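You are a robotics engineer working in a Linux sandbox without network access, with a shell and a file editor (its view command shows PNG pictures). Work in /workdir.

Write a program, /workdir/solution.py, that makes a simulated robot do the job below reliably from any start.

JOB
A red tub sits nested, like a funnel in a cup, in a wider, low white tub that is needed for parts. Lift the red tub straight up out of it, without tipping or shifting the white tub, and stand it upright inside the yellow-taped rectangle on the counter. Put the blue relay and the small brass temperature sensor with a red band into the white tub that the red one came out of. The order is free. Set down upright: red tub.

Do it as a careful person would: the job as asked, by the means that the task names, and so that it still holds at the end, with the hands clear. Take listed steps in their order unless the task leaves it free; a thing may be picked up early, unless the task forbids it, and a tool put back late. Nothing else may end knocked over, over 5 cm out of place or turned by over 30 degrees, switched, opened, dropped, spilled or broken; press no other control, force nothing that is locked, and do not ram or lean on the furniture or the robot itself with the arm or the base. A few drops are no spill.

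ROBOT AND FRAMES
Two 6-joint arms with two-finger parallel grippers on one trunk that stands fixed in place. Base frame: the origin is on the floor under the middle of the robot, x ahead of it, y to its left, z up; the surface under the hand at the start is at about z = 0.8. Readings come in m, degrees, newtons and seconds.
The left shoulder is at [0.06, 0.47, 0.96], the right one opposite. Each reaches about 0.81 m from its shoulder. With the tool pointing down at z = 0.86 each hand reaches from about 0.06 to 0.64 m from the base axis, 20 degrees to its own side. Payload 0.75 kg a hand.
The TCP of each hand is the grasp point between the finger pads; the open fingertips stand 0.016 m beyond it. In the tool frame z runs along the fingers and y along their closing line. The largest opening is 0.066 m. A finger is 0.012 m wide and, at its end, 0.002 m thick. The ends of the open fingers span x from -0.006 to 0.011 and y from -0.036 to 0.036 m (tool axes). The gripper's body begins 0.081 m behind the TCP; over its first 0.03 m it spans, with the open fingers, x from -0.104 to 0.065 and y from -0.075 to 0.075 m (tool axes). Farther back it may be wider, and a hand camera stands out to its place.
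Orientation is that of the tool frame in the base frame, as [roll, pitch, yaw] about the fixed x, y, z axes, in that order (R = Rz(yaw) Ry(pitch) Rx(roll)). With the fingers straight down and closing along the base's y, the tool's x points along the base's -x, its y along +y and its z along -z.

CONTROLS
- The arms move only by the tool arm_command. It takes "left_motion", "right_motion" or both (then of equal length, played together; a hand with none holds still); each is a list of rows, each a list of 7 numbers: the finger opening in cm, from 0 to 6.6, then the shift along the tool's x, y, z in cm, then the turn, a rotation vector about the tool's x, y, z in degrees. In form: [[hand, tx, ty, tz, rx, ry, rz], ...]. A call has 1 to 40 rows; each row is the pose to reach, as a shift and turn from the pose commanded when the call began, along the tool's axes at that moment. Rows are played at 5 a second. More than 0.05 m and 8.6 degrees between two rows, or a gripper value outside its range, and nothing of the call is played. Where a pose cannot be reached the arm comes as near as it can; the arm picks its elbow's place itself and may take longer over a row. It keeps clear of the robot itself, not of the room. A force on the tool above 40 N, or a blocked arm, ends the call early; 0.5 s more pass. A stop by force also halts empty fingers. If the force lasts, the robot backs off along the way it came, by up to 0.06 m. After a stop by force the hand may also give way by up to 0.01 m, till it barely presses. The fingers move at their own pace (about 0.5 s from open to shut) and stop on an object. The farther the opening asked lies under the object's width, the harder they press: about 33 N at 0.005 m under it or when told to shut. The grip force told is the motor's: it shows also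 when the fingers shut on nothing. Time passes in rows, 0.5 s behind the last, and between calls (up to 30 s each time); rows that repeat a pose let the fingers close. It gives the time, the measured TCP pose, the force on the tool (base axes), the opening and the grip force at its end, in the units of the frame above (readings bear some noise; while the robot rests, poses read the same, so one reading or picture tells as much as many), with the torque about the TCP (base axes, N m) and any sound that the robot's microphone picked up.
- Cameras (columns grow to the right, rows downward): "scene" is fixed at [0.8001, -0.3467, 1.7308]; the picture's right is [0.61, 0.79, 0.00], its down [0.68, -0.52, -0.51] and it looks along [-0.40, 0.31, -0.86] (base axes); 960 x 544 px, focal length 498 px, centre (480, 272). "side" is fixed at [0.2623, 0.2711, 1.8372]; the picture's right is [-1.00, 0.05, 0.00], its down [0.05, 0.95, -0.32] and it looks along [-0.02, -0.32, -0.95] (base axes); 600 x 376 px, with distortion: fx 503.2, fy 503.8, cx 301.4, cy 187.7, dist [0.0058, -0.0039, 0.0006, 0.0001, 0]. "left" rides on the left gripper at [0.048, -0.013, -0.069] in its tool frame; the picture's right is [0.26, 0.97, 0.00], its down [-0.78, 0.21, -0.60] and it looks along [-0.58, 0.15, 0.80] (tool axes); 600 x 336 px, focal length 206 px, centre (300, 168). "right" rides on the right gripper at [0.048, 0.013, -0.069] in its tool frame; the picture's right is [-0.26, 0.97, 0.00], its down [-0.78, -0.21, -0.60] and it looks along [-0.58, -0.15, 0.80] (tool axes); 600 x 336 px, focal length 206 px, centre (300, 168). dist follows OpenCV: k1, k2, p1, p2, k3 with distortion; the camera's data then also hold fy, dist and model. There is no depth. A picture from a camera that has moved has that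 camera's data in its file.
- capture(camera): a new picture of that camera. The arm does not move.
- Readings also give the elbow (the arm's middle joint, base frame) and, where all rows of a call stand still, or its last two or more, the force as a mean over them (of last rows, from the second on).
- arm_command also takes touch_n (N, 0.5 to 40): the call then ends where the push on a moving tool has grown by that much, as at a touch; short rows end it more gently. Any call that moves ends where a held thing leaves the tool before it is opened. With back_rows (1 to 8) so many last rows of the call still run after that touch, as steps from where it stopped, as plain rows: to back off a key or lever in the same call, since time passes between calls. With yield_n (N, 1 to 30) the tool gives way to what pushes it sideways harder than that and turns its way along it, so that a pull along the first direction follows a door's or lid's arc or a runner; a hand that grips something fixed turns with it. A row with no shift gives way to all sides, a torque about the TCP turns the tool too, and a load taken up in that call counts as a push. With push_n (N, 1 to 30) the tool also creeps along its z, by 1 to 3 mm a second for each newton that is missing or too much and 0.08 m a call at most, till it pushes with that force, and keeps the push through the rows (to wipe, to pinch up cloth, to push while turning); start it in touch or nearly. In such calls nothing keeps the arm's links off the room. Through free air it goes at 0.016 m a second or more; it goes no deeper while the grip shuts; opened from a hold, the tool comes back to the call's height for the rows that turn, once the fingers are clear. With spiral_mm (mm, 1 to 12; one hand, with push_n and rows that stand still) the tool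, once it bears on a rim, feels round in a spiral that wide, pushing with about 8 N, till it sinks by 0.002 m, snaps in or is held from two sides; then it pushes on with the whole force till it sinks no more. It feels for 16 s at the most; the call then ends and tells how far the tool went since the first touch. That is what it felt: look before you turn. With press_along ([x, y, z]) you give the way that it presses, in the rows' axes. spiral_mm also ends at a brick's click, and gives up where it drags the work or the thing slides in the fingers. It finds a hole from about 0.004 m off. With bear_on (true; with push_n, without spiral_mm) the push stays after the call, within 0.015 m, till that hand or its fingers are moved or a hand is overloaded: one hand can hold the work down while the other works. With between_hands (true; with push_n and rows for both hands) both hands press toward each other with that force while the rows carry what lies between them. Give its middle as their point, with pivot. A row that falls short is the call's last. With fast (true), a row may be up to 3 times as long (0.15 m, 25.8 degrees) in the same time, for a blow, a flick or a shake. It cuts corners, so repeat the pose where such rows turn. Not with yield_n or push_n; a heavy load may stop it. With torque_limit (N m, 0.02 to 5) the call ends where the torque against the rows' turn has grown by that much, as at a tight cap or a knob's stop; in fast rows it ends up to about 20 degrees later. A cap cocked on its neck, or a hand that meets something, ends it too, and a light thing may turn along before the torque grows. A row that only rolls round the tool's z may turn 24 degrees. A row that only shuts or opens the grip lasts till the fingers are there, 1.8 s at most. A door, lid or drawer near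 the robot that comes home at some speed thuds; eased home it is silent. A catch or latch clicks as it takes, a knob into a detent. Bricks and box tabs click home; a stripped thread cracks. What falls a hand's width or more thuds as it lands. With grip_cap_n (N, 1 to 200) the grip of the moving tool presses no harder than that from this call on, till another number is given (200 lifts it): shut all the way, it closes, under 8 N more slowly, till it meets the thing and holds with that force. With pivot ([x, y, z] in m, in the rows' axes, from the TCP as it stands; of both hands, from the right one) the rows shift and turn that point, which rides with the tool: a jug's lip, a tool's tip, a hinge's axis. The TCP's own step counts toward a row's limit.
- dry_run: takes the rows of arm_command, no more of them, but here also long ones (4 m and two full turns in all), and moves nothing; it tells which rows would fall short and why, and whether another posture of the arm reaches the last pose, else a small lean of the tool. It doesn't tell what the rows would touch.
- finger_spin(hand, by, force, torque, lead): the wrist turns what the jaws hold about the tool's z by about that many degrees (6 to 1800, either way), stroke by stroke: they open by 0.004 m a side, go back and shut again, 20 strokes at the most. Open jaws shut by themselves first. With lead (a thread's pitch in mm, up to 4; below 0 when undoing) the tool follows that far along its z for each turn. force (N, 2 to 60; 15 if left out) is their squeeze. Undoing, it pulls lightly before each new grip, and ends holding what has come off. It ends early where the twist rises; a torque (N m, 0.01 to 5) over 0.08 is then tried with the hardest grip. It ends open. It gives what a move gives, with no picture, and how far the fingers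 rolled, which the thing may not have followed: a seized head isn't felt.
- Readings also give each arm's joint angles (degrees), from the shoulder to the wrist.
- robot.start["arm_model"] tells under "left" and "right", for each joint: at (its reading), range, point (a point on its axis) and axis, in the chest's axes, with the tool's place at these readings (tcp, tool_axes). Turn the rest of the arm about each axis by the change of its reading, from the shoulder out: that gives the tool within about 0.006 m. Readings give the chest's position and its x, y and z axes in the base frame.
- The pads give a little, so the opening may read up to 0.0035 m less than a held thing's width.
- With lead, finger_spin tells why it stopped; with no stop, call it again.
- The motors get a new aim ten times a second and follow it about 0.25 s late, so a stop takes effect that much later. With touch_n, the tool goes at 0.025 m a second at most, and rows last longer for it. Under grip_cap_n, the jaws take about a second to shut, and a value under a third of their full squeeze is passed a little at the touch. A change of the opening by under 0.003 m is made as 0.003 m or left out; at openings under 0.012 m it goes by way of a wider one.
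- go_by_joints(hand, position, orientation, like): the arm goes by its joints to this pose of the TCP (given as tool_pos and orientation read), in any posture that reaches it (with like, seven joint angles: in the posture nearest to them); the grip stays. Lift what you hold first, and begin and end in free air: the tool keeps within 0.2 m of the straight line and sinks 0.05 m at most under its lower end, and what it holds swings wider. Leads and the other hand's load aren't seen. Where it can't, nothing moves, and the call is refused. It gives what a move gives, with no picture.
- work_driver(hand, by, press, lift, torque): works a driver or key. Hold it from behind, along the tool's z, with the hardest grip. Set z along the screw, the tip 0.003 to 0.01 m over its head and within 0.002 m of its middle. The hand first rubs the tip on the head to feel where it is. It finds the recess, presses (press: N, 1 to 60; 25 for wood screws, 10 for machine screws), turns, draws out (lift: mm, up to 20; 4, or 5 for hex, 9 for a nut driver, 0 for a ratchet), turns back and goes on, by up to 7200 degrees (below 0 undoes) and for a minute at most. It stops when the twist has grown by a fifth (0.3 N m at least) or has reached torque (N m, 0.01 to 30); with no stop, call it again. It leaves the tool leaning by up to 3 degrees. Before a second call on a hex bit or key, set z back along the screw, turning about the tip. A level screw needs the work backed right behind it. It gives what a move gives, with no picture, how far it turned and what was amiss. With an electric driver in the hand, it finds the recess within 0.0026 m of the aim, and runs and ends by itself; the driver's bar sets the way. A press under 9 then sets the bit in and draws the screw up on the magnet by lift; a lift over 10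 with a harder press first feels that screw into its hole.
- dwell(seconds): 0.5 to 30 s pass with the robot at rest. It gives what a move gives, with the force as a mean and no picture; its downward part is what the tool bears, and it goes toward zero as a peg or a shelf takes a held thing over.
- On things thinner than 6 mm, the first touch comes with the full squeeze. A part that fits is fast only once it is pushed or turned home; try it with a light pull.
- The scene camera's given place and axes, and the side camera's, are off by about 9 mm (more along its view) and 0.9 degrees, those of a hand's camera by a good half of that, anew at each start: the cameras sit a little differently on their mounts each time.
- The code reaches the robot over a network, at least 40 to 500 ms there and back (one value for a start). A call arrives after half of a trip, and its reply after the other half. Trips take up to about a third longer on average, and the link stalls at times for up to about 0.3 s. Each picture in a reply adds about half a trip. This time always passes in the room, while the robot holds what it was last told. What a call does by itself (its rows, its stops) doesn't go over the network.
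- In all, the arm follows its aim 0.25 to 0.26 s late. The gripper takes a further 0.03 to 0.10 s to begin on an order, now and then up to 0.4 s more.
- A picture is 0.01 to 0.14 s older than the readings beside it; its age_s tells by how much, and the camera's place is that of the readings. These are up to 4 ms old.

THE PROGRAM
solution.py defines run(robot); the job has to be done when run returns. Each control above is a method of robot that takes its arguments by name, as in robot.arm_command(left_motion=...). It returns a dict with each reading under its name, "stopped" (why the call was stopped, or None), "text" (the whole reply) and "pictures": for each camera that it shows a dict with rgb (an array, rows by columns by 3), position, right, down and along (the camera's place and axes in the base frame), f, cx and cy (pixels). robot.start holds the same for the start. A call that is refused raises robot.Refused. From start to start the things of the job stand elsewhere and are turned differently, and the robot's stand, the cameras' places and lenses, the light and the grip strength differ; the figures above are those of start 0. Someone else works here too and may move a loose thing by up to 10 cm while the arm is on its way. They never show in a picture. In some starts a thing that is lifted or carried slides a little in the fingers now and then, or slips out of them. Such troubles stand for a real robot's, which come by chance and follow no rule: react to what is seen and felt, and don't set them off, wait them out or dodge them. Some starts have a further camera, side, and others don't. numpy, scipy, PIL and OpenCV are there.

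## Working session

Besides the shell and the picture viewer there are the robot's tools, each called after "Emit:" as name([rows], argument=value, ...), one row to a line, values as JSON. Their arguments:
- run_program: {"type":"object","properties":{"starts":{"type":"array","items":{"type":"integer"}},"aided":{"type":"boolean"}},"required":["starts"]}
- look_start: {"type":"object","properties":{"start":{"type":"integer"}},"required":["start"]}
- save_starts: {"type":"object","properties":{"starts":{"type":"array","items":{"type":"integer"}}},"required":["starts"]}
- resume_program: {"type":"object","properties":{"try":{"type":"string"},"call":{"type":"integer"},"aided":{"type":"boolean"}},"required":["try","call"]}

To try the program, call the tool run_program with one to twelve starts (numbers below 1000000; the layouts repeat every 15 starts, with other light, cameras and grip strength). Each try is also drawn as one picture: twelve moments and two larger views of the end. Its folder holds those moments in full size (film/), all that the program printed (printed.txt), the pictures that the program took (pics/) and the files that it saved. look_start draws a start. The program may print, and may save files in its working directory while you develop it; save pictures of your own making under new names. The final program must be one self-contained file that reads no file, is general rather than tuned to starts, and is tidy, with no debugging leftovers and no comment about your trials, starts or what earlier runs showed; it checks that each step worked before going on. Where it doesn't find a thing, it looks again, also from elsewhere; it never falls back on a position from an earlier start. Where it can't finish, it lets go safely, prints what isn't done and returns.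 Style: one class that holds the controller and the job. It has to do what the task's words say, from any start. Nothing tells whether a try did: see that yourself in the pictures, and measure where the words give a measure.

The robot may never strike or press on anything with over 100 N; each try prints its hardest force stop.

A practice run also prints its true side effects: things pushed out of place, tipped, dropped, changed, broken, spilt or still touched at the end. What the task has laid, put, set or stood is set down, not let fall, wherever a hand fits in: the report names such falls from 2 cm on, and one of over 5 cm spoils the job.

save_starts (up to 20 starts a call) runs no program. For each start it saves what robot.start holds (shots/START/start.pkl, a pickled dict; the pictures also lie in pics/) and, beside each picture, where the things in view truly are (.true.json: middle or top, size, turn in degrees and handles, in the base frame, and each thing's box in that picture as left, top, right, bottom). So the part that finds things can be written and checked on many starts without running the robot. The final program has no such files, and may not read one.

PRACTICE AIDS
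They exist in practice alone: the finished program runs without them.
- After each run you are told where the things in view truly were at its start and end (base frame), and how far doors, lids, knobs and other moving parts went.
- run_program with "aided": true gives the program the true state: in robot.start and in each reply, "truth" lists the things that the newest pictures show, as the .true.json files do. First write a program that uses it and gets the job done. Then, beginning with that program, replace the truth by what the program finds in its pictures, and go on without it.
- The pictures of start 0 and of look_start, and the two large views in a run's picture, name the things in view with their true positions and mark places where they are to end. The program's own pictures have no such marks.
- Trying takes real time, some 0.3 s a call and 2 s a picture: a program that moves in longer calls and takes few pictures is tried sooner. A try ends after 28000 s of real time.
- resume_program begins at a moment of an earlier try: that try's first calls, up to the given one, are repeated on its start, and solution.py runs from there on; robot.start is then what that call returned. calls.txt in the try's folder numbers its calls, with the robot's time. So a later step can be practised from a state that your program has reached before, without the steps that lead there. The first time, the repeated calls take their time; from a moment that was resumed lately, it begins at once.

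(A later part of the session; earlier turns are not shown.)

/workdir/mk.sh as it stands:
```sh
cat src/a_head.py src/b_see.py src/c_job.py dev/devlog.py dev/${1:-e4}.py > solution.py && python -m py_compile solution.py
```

View /workdir/runs/023_start211/film.png

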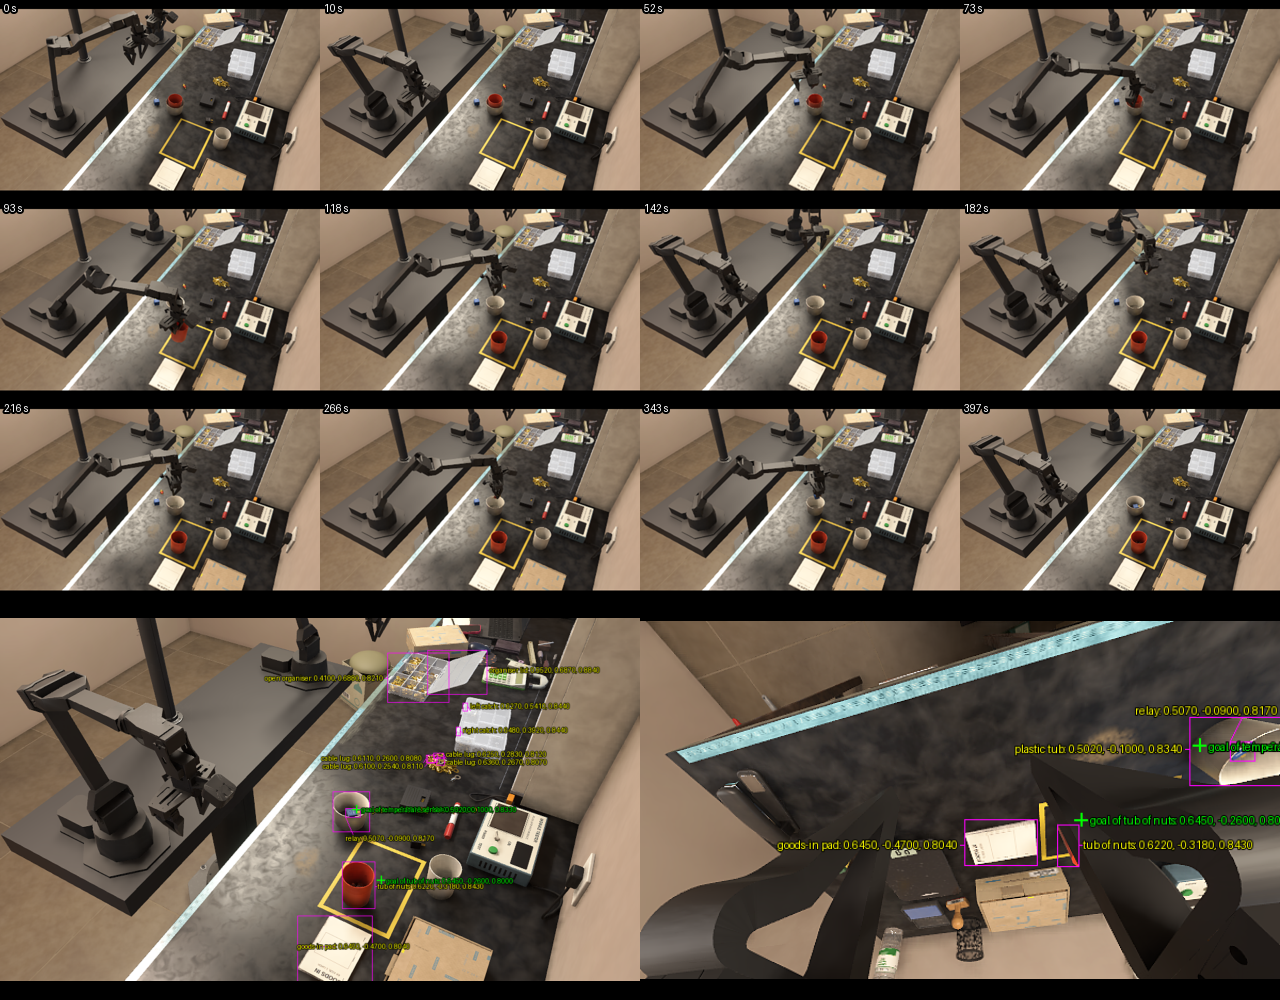

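Emit:
run_program(starts=[218,219,220,221,222,223,224])

```text
start 218: the program ran to its end; ended at 401 s after 162 calls; force stops 0; side effects: none; picture: runs/024_start218/film.png
truly, at the start (base frame, m): tub of nuts middle [0.45, -0.1, 0.846], turned -90.0 degrees; packing area top [0.595, -0.26, 0.8], turned -90.0 degrees; relay middle [0.301, 0.008, 0.813], turned -69.0 degrees; plastic tub middle [0.45, -0.1, 0.833], turned -90.0 degrees; temperature sensor middle [0.481, 0.116, 0.809], turned -164.0 degrees; control module M 52 middle [0.585, 0.05, 0.813], turned -84.0 degrees; relay middle [0.645, -0.093, 0.813], turned -70.0 degrees; cable lug middle [0.572, 0.229, 0.815], turned 172.0 degrees; cable lug middle [0.568, 0.239, 0.807], turned 96.0 degrees; cable lug middle [0.56, 0.254, 0.811], turned -95.0 degrees; cable lug middle [0.561, 0.26, 0.808], turned -27.0 degrees; cable lug middle [0.579, 0.236, 0.807], turned 95.0 degrees; cable lug middle [0.589, 0.229, 0.811], turned 127.0 degrees; cable lug middle [0.575, 0.283, 0.812], turned 69.0 degrees; cable lug middle [0.615, 0.243, 0.81], turned 58.0 degrees; cable lug middle [0.601, 0.261, 0.815], turned 156.0 degrees
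truly, at the end (base frame, m): tub of nuts middle [0.596, -0.26, 0.843], turned -111.0 degrees; packing area top [0.595, -0.26, 0.8], turned -90.0 degrees; relay middle [0.449, -0.09, 0.817], turned -49.0 degrees; plastic tub middle [0.451, -0.101, 0.834], turned -90.0 degrees; temperature sensor middle [0.464, -0.113, 0.813], turned 130.0 degrees; right catch middle [0.274, 0.614, 0.83], turned to 110.0 degrees (shut 0.0, open 110.0); open organiser middle [0.36, 0.688, 0.821], turned -90.0 degrees; organiser lid middle [0.502, 0.687, 0.884], turned to 147.0 degrees (shut 0.0, open 140.0); right catch middle [0.598, 0.392, 0.844], turned to 0.0 degrees (shut 0.0, open 110.0); goods-in pad middle [0.595, -0.47, 0.804], turned 180.0 degrees; cable lug middle [0.561, 0.26, 0.808], turned -27.0 degrees; cable lug middle [0.575, 0.283, 0.812], turned 69.0 degrees; organiser lid middle [0.662, 0.477, 0.845], turned to -0.0 degrees (shut 0.0, open 140.0); cable lug middle [0.568, 0.239, 0.807], turned 96.0 degrees; spare organiser middle [0.663, 0.477, 0.821], turned -82.0 degrees; cable lug middle [0.572, 0.229, 0.815], turned 172.0 degrees
truly, parts that move: right catch turns from 0 (shut) to 110 (open) degrees: 110 at the start, 110 to 110 on the way, 110 at the end; organiser lid turns from 0 (shut) to 140 (open) degrees: 147 at the start, 147 to 147 on the way, 147 at the end; left catch turns from 0 (shut) to 110 (open) degrees: 0 at the start, 0 to 0 on the way, 0 at the end; right catch turns from 0 (shut) to 110 (open) degrees: 0 at the start, 0 to 0 on the way, 0 at the end; organiser lid turns from 0 (shut) to 140 (open) degrees: -0 at the start, -0 to -0 on the way, -0 at the end; mailer tab turns from 0 (shut) to 150 (open) degrees: 0 at the start, 0 to 0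 on the way, 0 at the end; mailer tuck flap turns from -17 (shut) to 90 (open) degrees: 0.5 at the start, 0.5 to 0.5 on the way, 0.5 at the end; organiser lid turns from 0 (shut) to 140 (open) degrees: 147 at the start, 147 to 147 on the way, 147 at the end
Done.

start 219: the program ran to its end; ended at 416 s after 171 calls; force stops 0; side effects: none; picture: runs/024_start219/film.png
truly, at the start (base frame, m): tub of nuts middle [0.45, -0.1, 0.846], turned -90.0 degrees; packing area top [0.595, -0.26, 0.8], turned -90.0 degrees; relay middle [0.342, 0.099, 0.813], turned 7.0 degrees; plastic tub middle [0.45, -0.1, 0.833], turned -90.0 degrees; temperature sensor middle [0.501, 0.032, 0.809], turned -175.0 degrees; control module M 52 middle [0.585, 0.05, 0.813], turned -84.0 degrees; cable lug middle [0.572, 0.229, 0.815], turned 172.0 degrees; cable lug middle [0.568, 0.239, 0.807], turned 96.0 degrees; cable lug middle [0.56, 0.254, 0.811], turned -95.0 degrees; cable lug middle [0.561, 0.26, 0.808], turned -27.0 degrees; cable lug middle [0.579, 0.236, 0.807], turned 95.0 degrees; cable lug middle [0.589, 0.229, 0.811], turned 127.0 degrees; cable lug middle [0.566, 0.252, 0.804], turned -139.0 degrees; cable lug middle [0.575, 0.283, 0.812], turned 69.0 degrees; cable lug middle [0.586, 0.267, 0.807], turned -44.0 degrees; cable lug middle [0.606, 0.229, 0.807], turned 174.0 degrees
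truly, at the end (base frame, m): tub of nuts middle [0.597, -0.259, 0.843], turned -113.0 degrees; packing area top [0.595, -0.26, 0.8], turned -90.0 degrees; relay middle [0.447, -0.094, 0.817], turned 134.0 degrees; plastic tub middle [0.45, -0.1, 0.834], turned -90.0 degrees; temperature sensor middle [0.471, -0.114, 0.813], turned 143.0 degrees; right catch middle [0.274, 0.614, 0.83], turned to 110.0 degrees (shut 0.0, open 110.0); organiser lid middle [0.502, 0.687, 0.884], turned to 147.0 degrees (shut 0.0, open 140.0); open organiser middle [0.36, 0.688, 0.821], turned -90.0 degrees; left catch middle [0.577, 0.541, 0.844], turned to 0.0 degrees (shut 0.0, open 110.0); right catch middle [0.598, 0.392, 0.844], turned to 0.0 degrees (shut 0.0, open 110.0); goods-in pad middle [0.595, -0.47, 0.804], turned 180.0 degrees; left catch middle [0.275, 0.764, 0.83], turned to 110.0 degrees (shut 0.0, open 110.0); cable lug middle [0.575, 0.283, 0.812], turned 69.0 degrees; cable lug middle [0.561, 0.26, 0.808], turned -27.0 degrees; organiser lid middle [0.662, 0.477, 0.845], turned to -0.0 degrees (shut 0.0, open 140.0); cable lug middle [0.56, 0.254, 0.811], turned -95.0 degrees
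truly, parts that move: right catch turns from 0 (shut) to 110 (open) degrees: 110 at the start, 110 to 110 on the way, 110 at the end; organiser lid turns from 0 (shut) to 140 (open) degrees: 147 at the start, 147 to 147 on the way, 147 at the end; left catch turns from 0 (shut) to 110 (open) degrees: 0 at the start, 0 to 0 on the way, 0 at the end; right catch turns from 0 (shut) to 110 (open) degrees: 0 at the start, 0 to 0 on the way, 0 at the end; organiser lid turns from 0 (shut) to 140 (open) degrees: -0 at the start, -0 to -0 on the way, -0 at the end; left catch turns from 0 (shut) to 110 (open) degrees: 0 at the start, 0 to 0 on the way, 0 at the end; left catch turns from 0 (shut) to 110 (open) degrees: 110 at the start, 110 to 110 on the way, 110 at the end; mailer tab turns from 0 (shut) to 150 (open) degrees: 0 at the start, 0 to 0 on the way, 0 at the end
Done.

start 220: the program ran to its end; ended at 297 s after 131 calls; force stops 0; side effects: none; picture: runs/024_start220/film.png
truly, at the start (base frame, m): tub of nuts middle [0.4, -0.1, 0.846], turned -90.0 degrees; packing area top [0.545, -0.26, 0.8], turned -90.0 degrees; relay middle [0.245, 0.023, 0.813], turned -85.0 degrees; plastic tub middle [0.4, -0.1, 0.833], turned -90.0 degrees; temperature sensor middle [0.28, 0.119, 0.809], turned 142.0 degrees; control module M 52 middle [0.535, 0.05, 0.813], turned -84.0 degrees; cable lug middle [0.522, 0.229, 0.815], turned 172.0 degrees; cable lug middle [0.518, 0.239, 0.807], turned 96.0 degrees; cable lug middle [0.51, 0.254, 0.811], turned -95.0 degrees; cable lug middle [0.529, 0.236, 0.807], turned 95.0 degrees; cable lug middle [0.512, 0.26, 0.808], turned -27.0 degrees; cable lug middle [0.539, 0.229, 0.811], turned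 127.0 degrees; cable lug middle [0.516, 0.252, 0.804], turned -139.0 degrees; cable lug middle [0.525, 0.283, 0.812], turned 69.0 degrees; cable lug middle [0.556, 0.229, 0.807], turned 173.0 degrees; cable lug middle [0.565, 0.242, 0.81], turned 57.0 degrees
truly, at the end (base frame, m): tub of nuts middle [0.546, -0.259, 0.843], turned -115.0 degrees; packing area top [0.545, -0.26, 0.8], turned -90.0 degrees; relay middle [0.382, -0.093, 0.817], turned -22.0 degrees; plastic tub middle [0.399, -0.1, 0.834], turned -90.0 degrees; temperature sensor middle [0.405, -0.113, 0.813], turned 145.0 degrees; right catch middle [0.225, 0.614, 0.83], turned to 110.0 degrees (shut 0.0, open 110.0); left catch middle [0.527, 0.541, 0.844], turned to 0.0 degrees (shut 0.0, open 110.0); organiser lid middle [0.452, 0.687, 0.884], turned to 147.0 degrees (shut 0.0, open 140.0); right catch middle [0.548, 0.392, 0.844], turned to 0.0 degrees (shut 0.0, open 110.0); open organiser middle [0.31, 0.688, 0.821], turned -90.0 degrees; goods-in pad middle [0.545, -0.47, 0.804], turned 180.0 degrees; organiser lid middle [0.612, 0.477, 0.845], turned to -0.0 degrees (shut 0.0, open 140.0); cable lug middle [0.525, 0.283, 0.812], turned 69.0 degrees; cable lug middle [0.512, 0.26, 0.808], turned -27.0 degrees; cable lug middle [0.51, 0.254, 0.811], turned -95.0 degrees; spare organiser middle [0.613, 0.477, 0.821], turned -82.0 degrees
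truly, parts that move: left catch turns from 0 (shut) to 110 (open) degrees: 0 at the start, 0 to 0 on the way, 0 at the end; organiser lid turns from 0 (shut) to 140 (open) degrees: 147 at the start, 147 to 147 on the way, 147 at the end; right catch turns from 0 (shut) to 110 (open) degrees: 0 at the start, 0 to 110 on the way, 110 at the end; organiser lid turns from 0 (shut) to 140 (open) degrees: -0 at the start, -0 to -0 on the way, -0 at the end; right catch turns from 0 (shut) to 110 (open) degrees: 110 at the start, 110 to 110 on the way, 110 at the end; right catch turns from 0 (shut) to 110 (open) degrees: 0 at the start, 0 to 0 on the way, 0 at the end; mailer tab turns from 0 (shut) to 150 (open) degrees: 0 at the start, 0 to 0 on the way, 0 at the end; mailer tuck flap turns from -17 (shut) to 90 (open) degrees: 0.5 at the start, 0.5 to 0.5 on the way, 0.5 at the end
Done.

start 221: the program ran to its end; ended at 274 s after 125 calls; force stops 0; side effects: none; picture: runs/024_start221/film.png
truly, at the start (base frame, m): tub of nuts middle [0.45, -0.15, 0.846], turned -90.0 degrees; packing area top [0.595, -0.31, 0.8], turned -90.0 degrees; relay middle [0.358, -0.108, 0.813], turned 78.0 degrees; plastic tub middle [0.45, -0.15, 0.833], turned -90.0 degrees; temperature sensor middle [0.336, 0.053, 0.809], turned -160.0 degrees; goods-in pad middle [0.595, -0.52, 0.804], turned 180.0 degrees; relay middle [0.645, -0.143, 0.813], turned -70.0 degrees; control module M 52 middle [0.585, 0.0, 0.813], turned -84.0 degrees; weighing tub middle [0.74, -0.25, 0.843], turned -90.0 degrees; cable lug middle [0.572, 0.178, 0.815], turned 172.0 degrees; cable lug middle [0.568, 0.189, 0.807], turned 96.0 degrees; cable lug middle [0.56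, 0.204, 0.811], turned -95.0 degrees; cable lug middle [0.562, 0.21, 0.808], turned -27.0 degrees; cable lug middle [0.579, 0.186, 0.807], turned 95.0 degrees; cable lug middle [0.566, 0.202, 0.804], turned -139.0 degrees; mailer tuck flap middle [0.725, -0.499, 0.838], turned to 0.5 degrees (shut -17.0, open 90.0)
truly, at the end (base frame, m): tub of nuts middle [0.596, -0.308, 0.843], turned -112.0 degrees; packing area top [0.595, -0.31, 0.8], turned -90.0 degrees; relay middle [0.437, -0.139, 0.817], turned 138.0 degrees; plastic tub middle [0.449, -0.15, 0.834], turned -90.0 degrees; temperature sensor middle [0.457, -0.16, 0.813], turned 129.0 degrees; right catch middle [0.275, 0.564, 0.83], turned to 110.0 degrees (shut 0.0, open 110.0); open organiser middle [0.36, 0.638, 0.821], turned -90.0 degrees; organiser lid middle [0.502, 0.637, 0.884], turned to 147.0 degrees (shut 0.0, open 140.0); left catch middle [0.276, 0.714, 0.83], turned to 110.0 degrees (shut 0.0, open 110.0); left catch middle [0.577, 0.491, 0.844], turned to 0.0 degrees (shut 0.0, open 110.0); goods-in pad middle [0.595, -0.52, 0.804], turned 180.0 degrees; right catch middle [0.598, 0.342, 0.844], turned to 0.0 degrees (shut 0.0, open 110.0); organiser lid middle [0.662, 0.427, 0.845], turned to -0.0 degrees (shut 0.0, open 140.0); spare organiser middle [0.663, 0.427, 0.821], turned -82.0 degrees; cable lug middle [0.575, 0.233, 0.812], turned 69.0 degrees; cable lug middle [0.562, 0.21, 0.808], turned -27.0 degrees
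truly, parts that move: mailer tuck flap turns from -17 (shut) to 90 (open) degrees: 0.5 at the start, 0.5 to 0.5 on the way, 0.5 at the end; right catch turns from 0 (shut) to 110 (open) degrees: 110 at the start, 110 to 110 on the way, 110 at the end; organiser lid turns from 0 (shut) to 140 (open) degrees: 147 at the start, 147 to 147 on the way, 147 at the end; left catch turns from 0 (shut) to 110 (open) degrees: 110 at the start, 110 to 110 on the way, 110 at the end; left catch turns from 0 (shut) to 110 (open) degrees: 0 at the start, 0 to 0 on the way, 0 at the end; organiser lid turns from 0 (shut) to 140 (open) degrees: -0 at the start, -0 to -0 on the way, -0 at the end; mailer tab turns from 0 (shut) to 150 (open) degrees: 0 at the start, 0 to 0 on the way, 0 at the end; right catch turns from 0 (shut) to 110 (open) degrees: 110 at the start, 110 to 110 on the way, 110 at the end
Done.

start 222: the program ran to its end; ended at 394 s after 164 calls; force stops 0; side effects: none; picture: runs/024_start222/film.png
truly, at the start (base frame, m): tub of nuts middle [0.4, -0.1, 0.846], turned -90.0 degrees; packing area top [0.545, -0.26, 0.8], turned -90.0 degrees; relay middle [0.341, 0.043, 0.813], turned -112.0 degrees; plastic tub middle [0.4, -0.1, 0.833], turned -90.0 degrees; temperature sensor middle [0.372, 0.109, 0.809], turned 64.0 degrees; control module M 52 middle [0.535, 0.05, 0.813], turned -84.0 degrees; cable lug middle [0.522, 0.229, 0.815], turned 172.0 degrees; cable lug middle [0.518, 0.239, 0.807], turned 96.0 degrees; cable lug middle [0.51, 0.254, 0.811], turned -95.0 degrees; cable lug middle [0.511, 0.26, 0.808], turned -27.0 degrees; cable lug middle [0.529, 0.236, 0.807], turned 95.0 degrees; cable lug middle [0.539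, 0.229, 0.811], turned 127.0 degrees; cable lug middle [0.516, 0.252, 0.804], turned -139.0 degrees; cable lug middle [0.525, 0.283, 0.812], turned 69.0 degrees; cable lug middle [0.536, 0.267, 0.807], turned -44.0 degrees; cable lug middle [0.565, 0.243, 0.81], turned 58.0 degrees
truly, at the end (base frame, m): tub of nuts middle [0.548, -0.261, 0.843], turned -112.0 degrees; packing area top [0.545, -0.26, 0.8], turned -90.0 degrees; relay middle [0.392, -0.081, 0.817], turned -49.0 degrees; plastic tub middle [0.4, -0.1, 0.834], turned -90.0 degrees; temperature sensor middle [0.408, -0.109, 0.813], turned 118.0 degrees; right catch middle [0.224, 0.614, 0.83], turned to 110.0 degrees (shut 0.0, open 110.0); organiser lid middle [0.452, 0.687, 0.884], turned to 147.0 degrees (shut 0.0, open 140.0); left catch middle [0.527, 0.541, 0.844], turned to 0.0 degrees (shut 0.0, open 110.0); open organiser middle [0.31, 0.688, 0.821], turned -90.0 degrees; right catch middle [0.548, 0.392, 0.844], turned to 0.0 degrees (shut 0.0, open 110.0); goods-in pad middle [0.545, -0.47, 0.804], turned 180.0 degrees; organiser lid middle [0.612, 0.477, 0.845], turned to -0.0 degrees (shut 0.0, open 140.0); cable lug middle [0.525, 0.283, 0.812], turned 69.0 degrees; cable lug middle [0.511, 0.26, 0.808], turned -27.0 degrees; cable lug middle [0.51, 0.254, 0.811], turned -95.0 degrees; spare organiser middle [0.613, 0.477, 0.821], turned -82.0 degrees
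truly, parts that move: right catch turns from 0 (shut) to 110 (open) degrees: 110 at the start, 110 to 110 on the way, 110 at the end; left catch turns from 0 (shut) to 110 (open) degrees: 0 at the start, 0 to 0 on the way, 0 at the end; organiser lid turns from 0 (shut) to 140 (open) degrees: 147 at the start, 147 to 147 on the way, 147 at the end; right catch turns from 0 (shut) to 110 (open) degrees: 0 at the start, 0 to 0 on the way, 0 at the end; organiser lid turns from 0 (shut) to 140 (open) degrees: -0 at the start, -0 to -0 on the way, -0 at the end; left catch turns from 0 (shut) to 110 (open) degrees: 110 at the start, 110 to 110 on the way, 110 at the end; left catch turns from 0 (shut) to 110 (open) degrees: 0 at the start, 0 to 0 on the way, 0 at the end; mailer tab turns from 0 (shut) to 150 (open) degrees: 0 at the start, 0 to 0 on the way, 0 at the end
Done.

start 223: the program ran to its end; ended at 402 s after 172 calls; force stops 0; side effects: none; picture: runs/024_start223/film.png
truly, at the start (base frame, m): tub of nuts middle [0.45, -0.1, 0.846], turned -90.0 degrees; packing area top [0.595, -0.26, 0.8], turned -90.0 degrees; relay middle [0.293, 0.051, 0.813], turned -65.0 degrees; plastic tub middle [0.45, -0.1, 0.833], turned -90.0 degrees; temperature sensor middle [0.325, 0.102, 0.809], turned -77.0 degrees; control module M 52 middle [0.585, 0.05, 0.813], turned -84.0 degrees; relay middle [0.645, -0.093, 0.813], turned -70.0 degrees; cable lug middle [0.572, 0.229, 0.815], turned 172.0 degrees; cable lug middle [0.568, 0.239, 0.807], turned 96.0 degrees; cable lug middle [0.56, 0.254, 0.811], turned -95.0 degrees; cable lug middle [0.561, 0.26, 0.808], turned -27.0 degrees; cable lug middle [0.579, 0.236, 0.807], turned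 95.0 degrees; cable lug middle [0.589, 0.229, 0.811], turned 127.0 degrees; cable lug middle [0.566, 0.252, 0.804], turned -139.0 degrees; cable lug middle [0.575, 0.283, 0.812], turned 69.0 degrees; cable lug middle [0.596, 0.233, 0.804], turned -63.0 degrees
truly, at the end (base frame, m): tub of nuts middle [0.597, -0.259, 0.843], turned -115.0 degrees; packing area top [0.595, -0.26, 0.8], turned -90.0 degrees; relay middle [0.443, -0.101, 0.817], turned -46.0 degrees; plastic tub middle [0.45, -0.1, 0.834], turned -91.0 degrees; temperature sensor middle [0.471, -0.108, 0.813], turned -39.0 degrees; right catch middle [0.274, 0.614, 0.83], turned to 110.0 degrees (shut 0.0, open 110.0); organiser lid middle [0.502, 0.687, 0.884], turned to 147.0 degrees (shut 0.0, open 140.0); open organiser middle [0.36, 0.688, 0.821], turned -90.0 degrees; left catch middle [0.577, 0.541, 0.844], turned to 0.0 degrees (shut 0.0, open 110.0); right catch middle [0.598, 0.392, 0.844], turned to 0.0 degrees (shut 0.0, open 110.0); goods-in pad middle [0.595, -0.47, 0.804], turned 180.0 degrees; organiser lid middle [0.662, 0.477, 0.845], turned to -0.0 degrees (shut 0.0, open 140.0); cable lug middle [0.575, 0.283, 0.812], turned 69.0 degrees; cable lug middle [0.561, 0.26, 0.808], turned -27.0 degrees; cable lug middle [0.56, 0.254, 0.811], turned -95.0 degrees; cable lug middle [0.586, 0.267, 0.807], turned -44.0 degrees
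truly, parts that move: right catch turns from 0 (shut) to 110 (open) degrees: 110 at the start, 110 to 110 on the way, 110 at the end; organiser lid turns from 0 (shut) to 140 (open) degrees: 147 at the start, 147 to 147 on the way, 147 at the end; left catch turns from 0 (shut) to 110 (open) degrees: 0 at the start, 0 to 0 on the way, 0 at the end; right catch turns from 0 (shut) to 110 (open) degrees: 0 at the start, 0 to 0 on the way, 0 at the end; organiser lid turns from 0 (shut) to 140 (open) degrees: -0 at the start, -0 to -0 on the way, -0 at the end; mailer tab turns from 0 (shut) to 150 (open) degrees: 0 at the start, 0 to 0 on the way, 0 at the end; mailer tuck flap turns from -17 (shut) to 90 (open) degrees: 0.5 at the start, 0.5 to 0.5 on the way, 0.5 at the end; organiser lid turns from 0 (shut) to 140 (open) degrees: 147 at the start, 147 to 147 on the way, 147 at the end
Done.

start 224: the program ran to its end; ended at 649 s after 327 calls; force stops 0; side effects: none; picture: runs/024_start224/film.png
truly, at the start (base frame, m): tub of nuts middle [0.5, -0.15, 0.846], turned -90.0 degrees; packing area top [0.645, -0.31, 0.8], turned -90.0 degrees; relay middle [0.42, -0.094, 0.813], turned -87.0 degrees; plastic tub middle [0.5, -0.15, 0.833], turned -90.0 degrees; temperature sensor middle [0.539, 0.026, 0.809], turned -51.0 degrees; control module M 52 middle [0.635, 0.0, 0.813], turned -84.0 degrees; cable lug middle [0.612, 0.21, 0.808], turned -27.0 degrees; cable lug middle [0.61, 0.204, 0.811], turned -95.0 degrees; cable lug middle [0.618, 0.189, 0.807], turned 96.0 degrees; cable lug middle [0.622, 0.178, 0.815], turned 172.0 degrees; cable lug middle [0.629, 0.186, 0.807], turned 95.0 degrees; cable lug middle [0.625,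 0.233, 0.812], turned 69.0 degrees; cable lug middle [0.639, 0.179, 0.811], turned 127.0 degrees
truly, at the end (base frame, m): tub of nuts middle [0.623, -0.31, 0.843], turned -110.0 degrees; packing area top [0.645, -0.31, 0.8], turned -90.0 degrees; relay middle [0.485, -0.16, 0.817], turned -57.0 degrees; plastic tub middle [0.489, -0.173, 0.834], turned -91.0 degrees; temperature sensor middle [0.495, -0.188, 0.813], turned 132.0 degrees; right catch middle [0.325, 0.564, 0.83], turned to 110.0 degrees (shut 0.0, open 110.0); open organiser middle [0.41, 0.638, 0.821], turned -90.0 degrees; organiser lid middle [0.552, 0.637, 0.884], turned to 147.0 degrees (shut 0.0, open 140.0); left catch middle [0.627, 0.491, 0.844], turned to 0.0 degrees (shut 0.0, open 110.0); right catch middle [0.648, 0.342, 0.844], turned to 0.0 degrees (shut 0.0, open 110.0); goods-in pad middle [0.645, -0.52, 0.804], turned 180.0 degrees
truly, parts that move: right catch turns from 0 (shut) to 110 (open) degrees: 110 at the start, 110 to 110 on the way, 110 at the end; organiser lid turns from 0 (shut) to 140 (open) degrees: 147 at the start, 147 to 147 on the way, 147 at the end; left catch turns from 0 (shut) to 110 (open) degrees: 0 at the start, 0 to 0 on the way, 0 at the end; right catch turns from 0 (shut) to 110 (open) degrees: 0 at the start, 0 to 0 on the way, 0 at the end; mailer tuck flap turns from -17 (shut) to 90 (open) degrees: 0.5 at the start, 0.5 to 0.5 on the way, 0.5 at the end; mailer tab turns from 0 (shut) to 150 (open) degrees: 0 at the start, 0 to 0 on the way, 0 at the end; right catch turns from 0 (shut) to 110 (open) degrees: 110 at the start, 110 to 110 on the way, 110 at the end; mailer left dust flap turns from -11 (shut) to 85 (open) degrees: 0.6 at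 the start, 0.6 to 0.6 on the way, 0.6 at the end
Setback: the red tub slid in the fingers.
Setback: the red tub slid in the fingers.
Setback: the red tub slid in the fingers.
Setback: the red tub slid in the fingers.
Setback: the red tub slid in the fingers.
Setback: the red tub slipped out of the right hand.
Setback: the red tub slid in the fingers.
Setback: the temperature sensor is out of sight.
Done.
```

View /workdir/runs/024_start224/film.png

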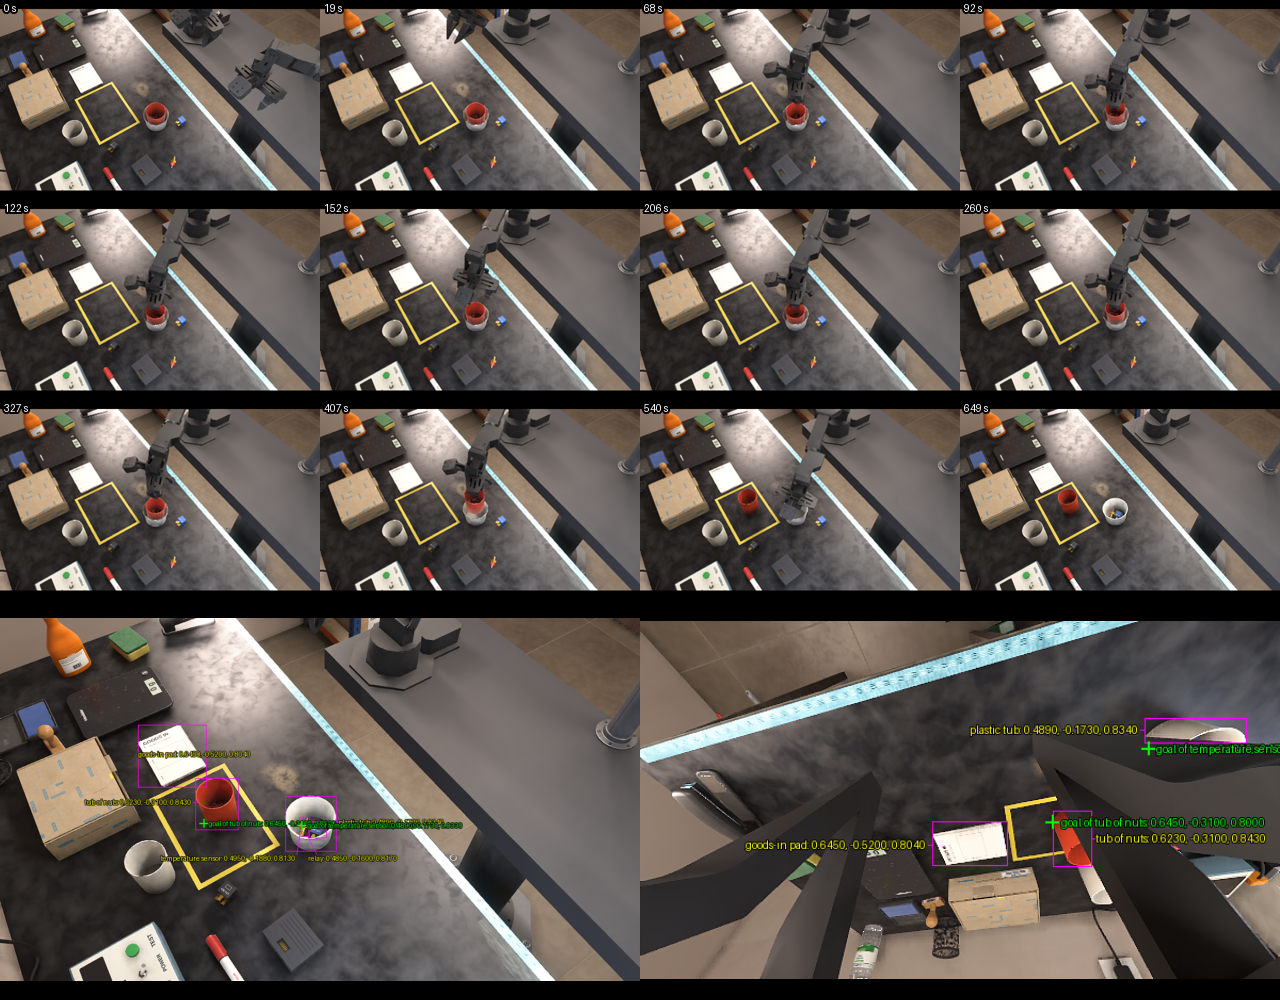

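View /workdir/runs/024_start220/film.png

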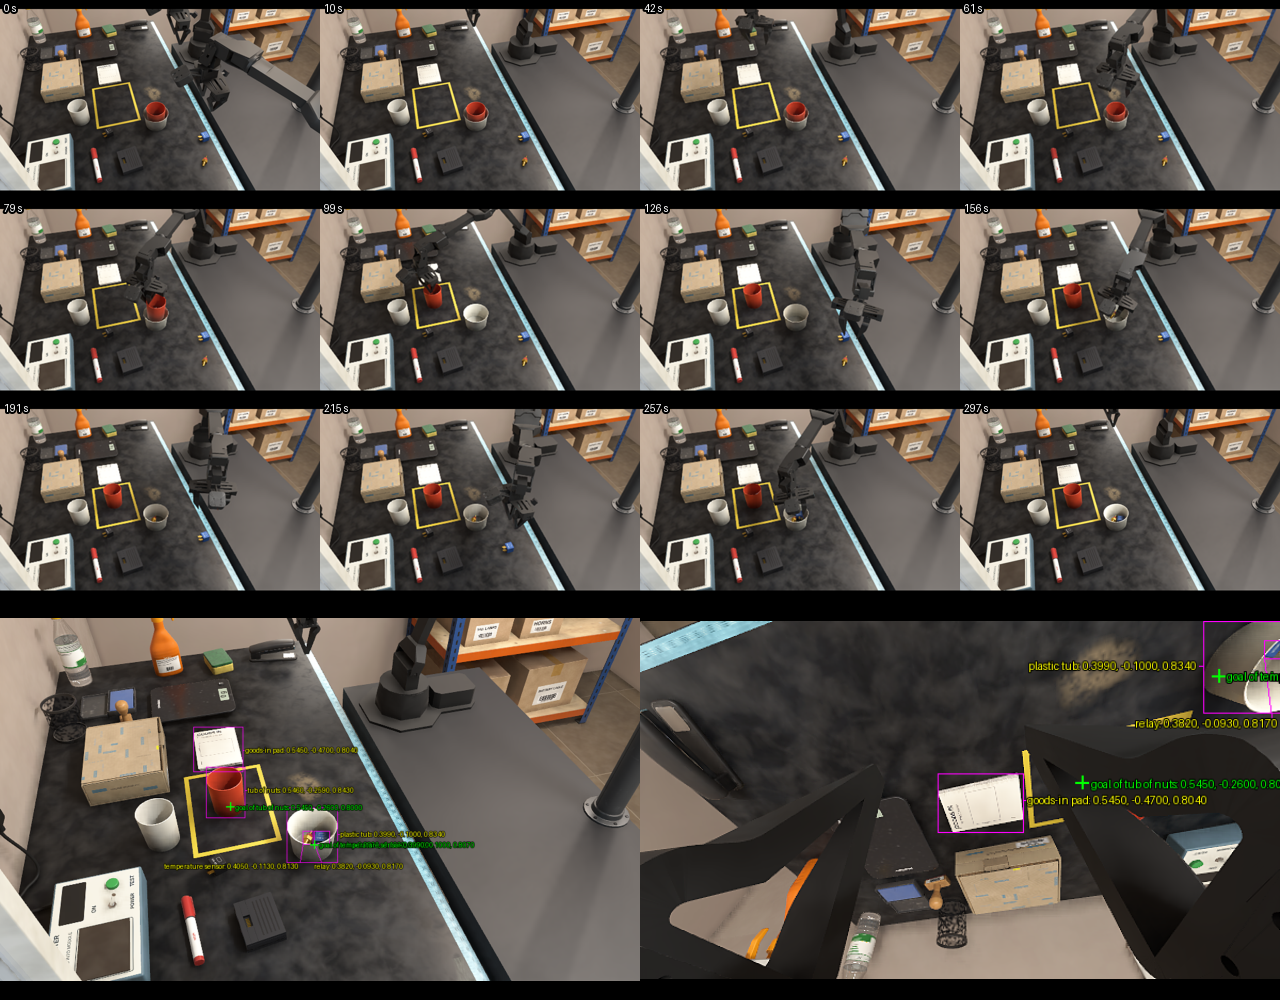

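```bash
cd /workdir && cat dev/sheet.py; ls runs/024_start224/pics | grep png | head -90 | tr '\n' ' '; sed -n 18,60p runs/024_start224/calls.txt | cut -c1-160
```

```text
import sys,glob,cv2,numpy as np,os
d=sys.argv[1]; pat=sys.argv[2]; a=int(sys.argv[3]) if len(sys.argv)>3 else 0; n=int(sys.argv[4]) if len(sys.argv)>4 else 12
fs=sorted(sum([glob.glob(f'{d}/pics/*{p}*.png') for p in pat.split(',')],[]))[a:a+n]
ims=[]
for f in fs:
    im=cv2.resize(cv2.imread(f),(600,336)); cv2.putText(im,os.path.basename(f)[:-4],(4,16),0,0.55,(0,255,0),1); ims.append(im)
while len(ims)%3: ims.append(np.zeros_like(ims[0]))
cv2.imwrite('pics/sheet.png',np.vstack([np.hstack(ims[i:i+3]) for i in range(0,len(ims),3)]))
000_left.png 000_right.png 000_scene.png 000_side.png 001_scene.png 002_side.png 006_scene.png 007_side.png 010_right.png 012_right.png 015_right.png 017_right.png 020_right.png 024_right.png 027_right.png 031_right.png 040_right.png 042_right.png 045_right.png 059_right.png 063_right.png 071_right.png 089_right.png 093_right.png 101_right.png 115_right.png 118_right.png 126_right.png 129_right.png 141_right.png 145_right.png 153_right.png 167_right.png 171_right.png 179_right.png 182_right.png 188_right.png 192_right.png 205_right.png 207_right.png 223_right.png 225_right.png 229_right.png 241_right.png 243_right.png 246_right.png 248_right.png 250_right.png 265_right.png 267_right.png 269_right.png 272_right.png 276_right.png 278_right.png 283_right.png 295_right.png 314_right.png 316_right.png 318_right.png 320_right.png 323_right.png 337_right.png 357_right.png 359_right.png 361_right.png 364_right.png 366_right.png 368_right.png 370_right.png 18 53.1 s arm_command
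19 53.2 s capture
20 60.9 s arm_command
21 61.0 s capture
22 68.2 s arm_command
23 70.2 s arm_command
24 70.4 s capture
25 72.0 s arm_command
26 73.7 s arm_command
27 75.3 s arm_command
28 77.4 s arm_command
29 78.8 s arm_command
30 80.8 s arm_command
31 81.0 s capture
32 83.3 s arm_command
33 83.5 s capture
34 85.8 s arm_command
35 85.9 s capture
36 88.1 s arm_command
37 89.3 s arm_command
38 90.8 s arm_command
39 92.0 s arm_command
40 93.2 s arm_command
41 94.5 s arm_command
42 96.1 s arm_command
43 99.5 s arm_command
44 101.4 s arm_command
45 107.2 s arm_command
46 107.4 s capture
47 114.5 s arm_command
48 116.5 s arm_command
49 116.7 s capture
50 118.4 s arm_command
51 120.1 s arm_command
52 121.7 s arm_command
53 123.8 s arm_command
54 125.4 s arm_command
55 127.4 s arm_command
56 127.6 s capture
57 129.1 s arm_command
58 130.3 s arm_command
59 131.6 s arm_command
60 132.8 s arm_command
```

```bash
cd /workdir && python dev/sheet.py runs/024_start224 right 8 12
```

```text
(no output)
```

View /workdir/pics/sheet.png

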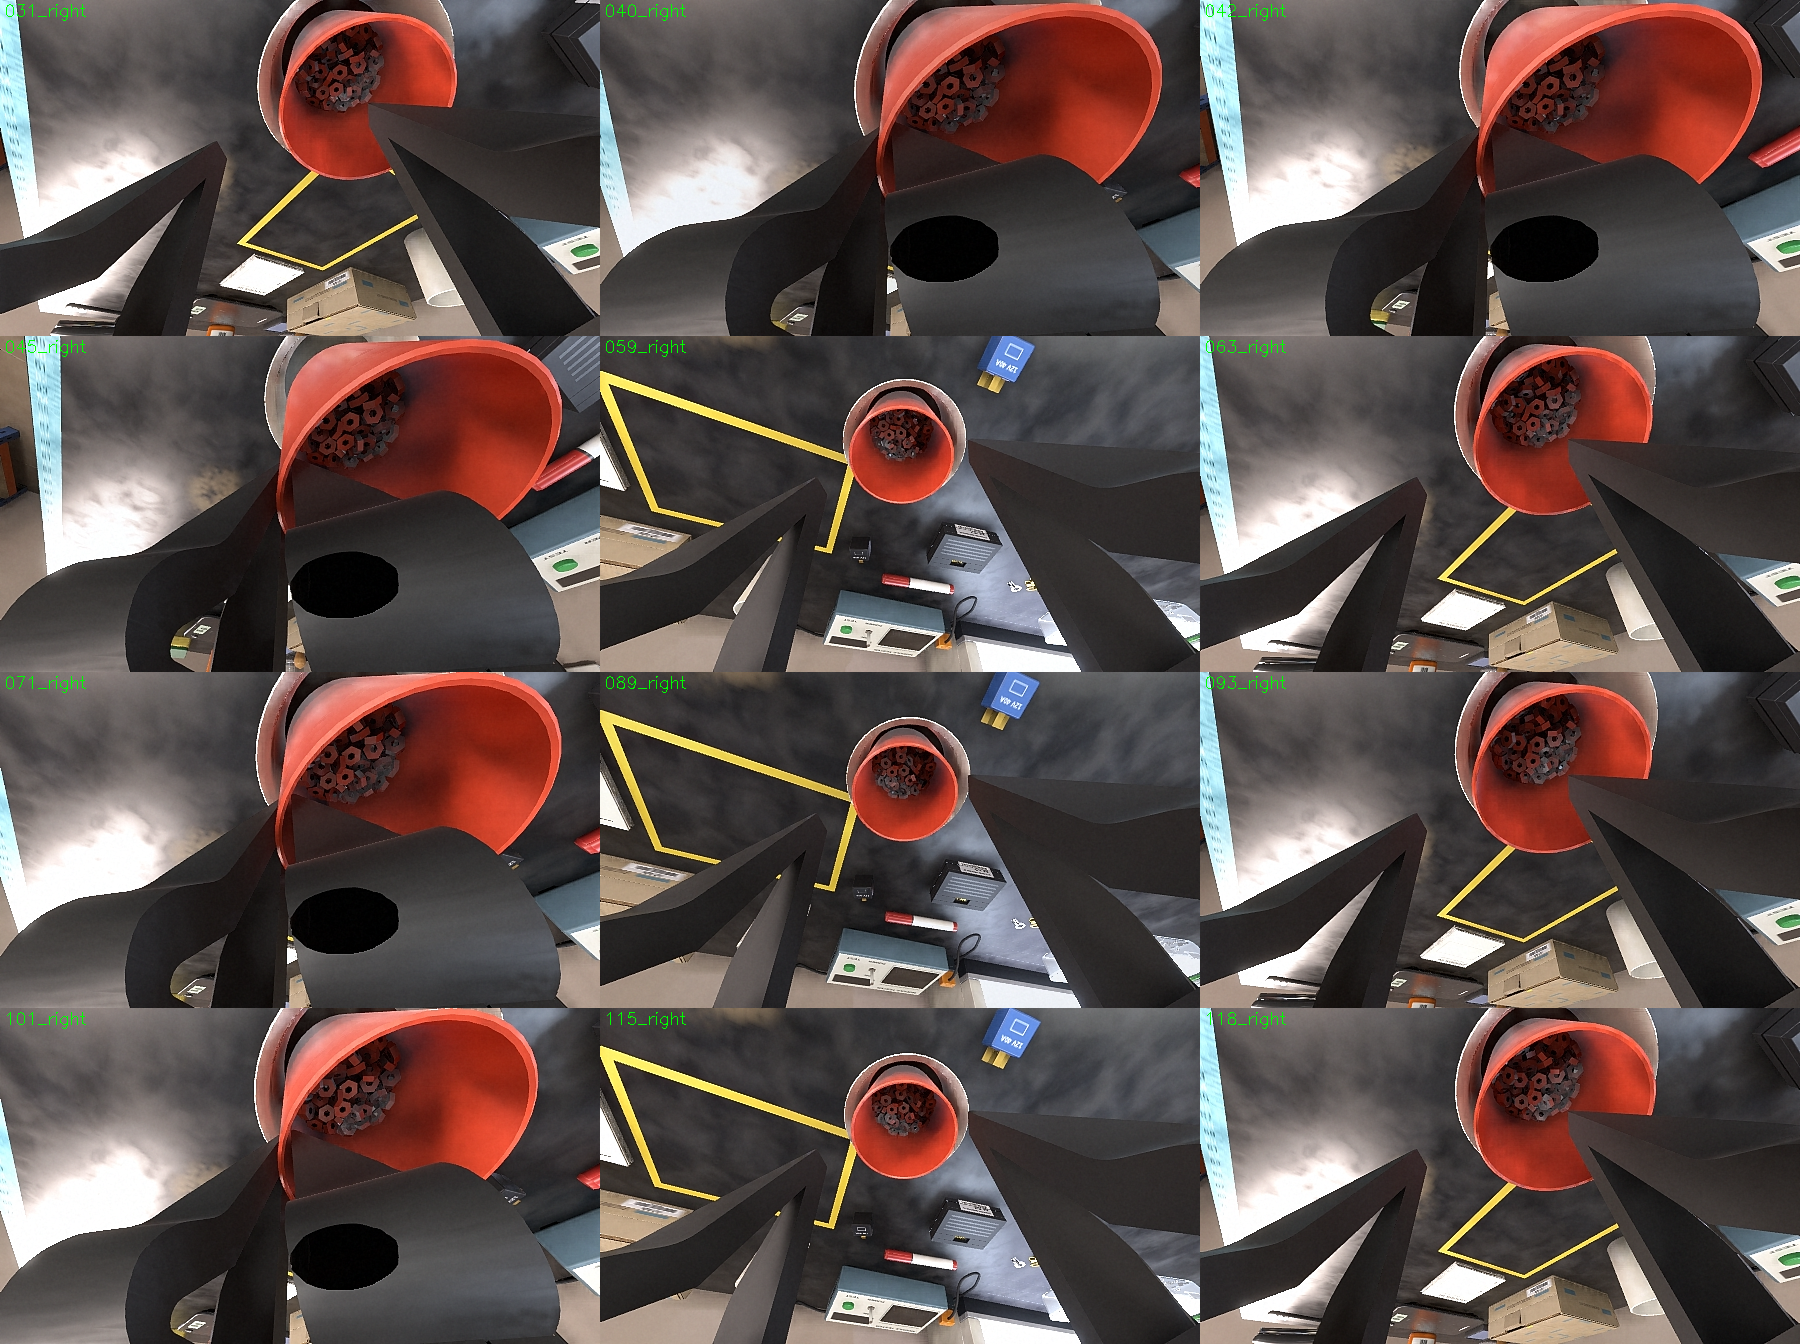

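```bash
cd /workdir && sh mk.sh e4
```

```text
(no output)
```

Emit:
run_program(starts=[224,215], aided=true)

```text
start 224: the program ran to its end; ended at 542 s after 269 calls; force stops 0; side effects: none; picture: runs/025_start224/film.png
truly, at the start (base frame, m): tub of nuts middle [0.5, -0.15, 0.846], turned -90.0 degrees; packing area top [0.645, -0.31, 0.8], turned -90.0 degrees; relay middle [0.42, -0.094, 0.813], turned -87.0 degrees; plastic tub middle [0.5, -0.15, 0.833], turned -90.0 degrees; temperature sensor middle [0.539, 0.026, 0.809], turned -51.0 degrees; control module M 52 middle [0.635, 0.0, 0.813], turned -84.0 degrees; cable lug middle [0.612, 0.21, 0.808], turned -27.0 degrees; cable lug middle [0.61, 0.204, 0.811], turned -95.0 degrees; cable lug middle [0.618, 0.189, 0.807], turned 96.0 degrees; cable lug middle [0.622, 0.178, 0.815], turned 172.0 degrees; cable lug middle [0.629, 0.186, 0.807], turned 95.0 degrees; cable lug middle [0.625, 0.233, 0.812], turned 69.0 degrees; cable lug middle [0.639, 0.179, 0.811], turned 127.0 degrees
truly, at the end (base frame, m): tub of nuts middle [0.623, -0.308, 0.843], turned -110.0 degrees; packing area top [0.645, -0.31, 0.8], turned -90.0 degrees; relay middle [0.499, -0.132, 0.817], turned -53.0 degrees; plastic tub middle [0.504, -0.149, 0.834], turned -87.0 degrees; temperature sensor middle [0.512, -0.157, 0.813], turned -52.0 degrees; open organiser middle [0.41, 0.638, 0.821], turned -90.0 degrees; organiser lid middle [0.552, 0.637, 0.884], turned to 147.0 degrees (shut 0.0, open 140.0); left catch middle [0.627, 0.491, 0.844], turned to 0.0 degrees (shut 0.0, open 110.0); goods-in pad middle [0.645, -0.52, 0.804], turned 180.0 degrees; right catch middle [0.648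, 0.342, 0.844], turned to 0.0 degrees (shut 0.0, open 110.0)
truly, parts that move: right catch turns from 0 (shut) to 110 (open) degrees: 110 at the start, 110 to 110 on the way, 110 at the end; organiser lid turns from 0 (shut) to 140 (open) degrees: 147 at the start, 147 to 147 on the way, 147 at the end; left catch turns from 0 (shut) to 110 (open) degrees: 0 at the start, 0 to 0 on the way, 0 at the end; right catch turns from 0 (shut) to 110 (open) degrees: 0 at the start, 0 to 0 on the way, 0 at the end; mailer tuck flap turns from -17 (shut) to 90 (open) degrees: 0.5 at the start, 0.5 to 0.5 on the way, 0.5 at the end; mailer tab turns from 0 (shut) to 150 (open) degrees: 0 at the start, 0 to 0 on the way, 0 at the end; right catch turns from 0 (shut) to 110 (open) degrees: 110 at the start, 0 to 110 on the way, 0 at the end; mailer left dust flap turns from -11 (shut) to 85 (open) degrees: 0.6 at the start, 0.6 to 0.6 on the way, 0.6 at the end
Setback: the red tub slid in the fingers.
Setback: the red tub slid in the fingers.
Setback: the temperature sensor slipped out of the left hand.
Done.

start 215: the program ran to its end; ended at 419 s after 174 calls; force stops 0; side effects: none; picture: runs/025_start215/film.png
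truly, at the start (base frame, m): tub of nuts middle [0.4, -0.1, 0.846], turned -90.0 degrees; packing area top [0.545, -0.26, 0.8], turned -90.0 degrees; relay middle [0.317, -0.074, 0.813], turned 144.0 degrees; plastic tub middle [0.4, -0.1, 0.833], turned -90.0 degrees; temperature sensor middle [0.397, 0.166, 0.809], turned 99.0 degrees; control module M 52 middle [0.535, 0.05, 0.813], turned -84.0 degrees; cable lug middle [0.522, 0.229, 0.815], turned 172.0 degrees; cable lug middle [0.518, 0.239, 0.807], turned 96.0 degrees; cable lug middle [0.529, 0.236, 0.807], turned 95.0 degrees; cable lug middle [0.51, 0.254, 0.811], turned -95.0 degrees; cable lug middle [0.511, 0.26, 0.808], turned -27.0 degrees; cable lug middle [0.539, 0.229, 0.811], turned 127.0 degrees; cable lug middle [0.516, 0.252, 0.804], turned -139.0 degrees; cable lug middle [0.546, 0.233, 0.804], turned -63.0 degrees; cable lug middle [0.525, 0.283, 0.812], turned 69.0 degrees; cable lug middle [0.565, 0.243, 0.81], turned 58.0 degrees
truly, at the end (base frame, m): tub of nuts middle [0.546, -0.26, 0.843], turned -114.0 degrees; packing area top [0.545, -0.26, 0.8], turned -90.0 degrees; relay middle [0.387, -0.089, 0.817], turned 51.0 degrees; plastic tub middle [0.4, -0.1, 0.834], turned -90.0 degrees; temperature sensor middle [0.409, -0.109, 0.813], turned 144.0 degrees; left catch middle [0.527, 0.541, 0.844], turned to 0.0 degrees (shut 0.0, open 110.0); organiser lid middle [0.452, 0.687, 0.884], turned to 147.0 degrees (shut 0.0, open 140.0); right catch middle [0.548, 0.392, 0.844], turned to 0.0 degrees (shut 0.0, open 110.0); open organiser middle [0.31, 0.688, 0.821], turned -90.0 degrees; goods-in pad middle [0.545, -0.47, 0.804], turned 180.0 degrees; organiser lid middle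 [0.612, 0.477, 0.845], turned to -0.0 degrees (shut 0.0, open 140.0); cable lug middle [0.525, 0.283, 0.812], turned 69.0 degrees; cable lug middle [0.511, 0.26, 0.808], turned -27.0 degrees; cable lug middle [0.51, 0.254, 0.811], turned -95.0 degrees; spare organiser middle [0.613, 0.477, 0.821], turned -82.0 degrees; cable lug middle [0.536, 0.267, 0.807], turned -44.0 degrees
truly, parts that move: right catch turns from 0 (shut) to 110 (open) degrees: 110 at the start, 110 to 110 on the way, 110 at the end; organiser lid turns from 0 (shut) to 140 (open) degrees: 147 at the start, 147 to 147 on the way, 147 at the end; left catch turns from 0 (shut) to 110 (open) degrees: 0 at the start, 0 to 0 on the way, 0 at the end; right catch turns from 0 (shut) to 110 (open) degrees: 0 at the start, 0 to 0 on the way, 0 at the end; organiser lid turns from 0 (shut) to 140 (open) degrees: -0 at the start, -0 to -0 on the way, -0 at the end; right catch turns from 0 (shut) to 110 (open) degrees: 0 at the start, 0 to 0 on the way, 0 at the end; mailer tab turns from 0 (shut) to 150 (open) degrees: 0 at the start, 0 to 0 on the way, 0 at the end; mailer tuck flap turns from -17 (shut) to 90 (open) degrees: 0.5 at the start, 0.5 to 0.5 on the way, 0.5 at the end
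Done.
```

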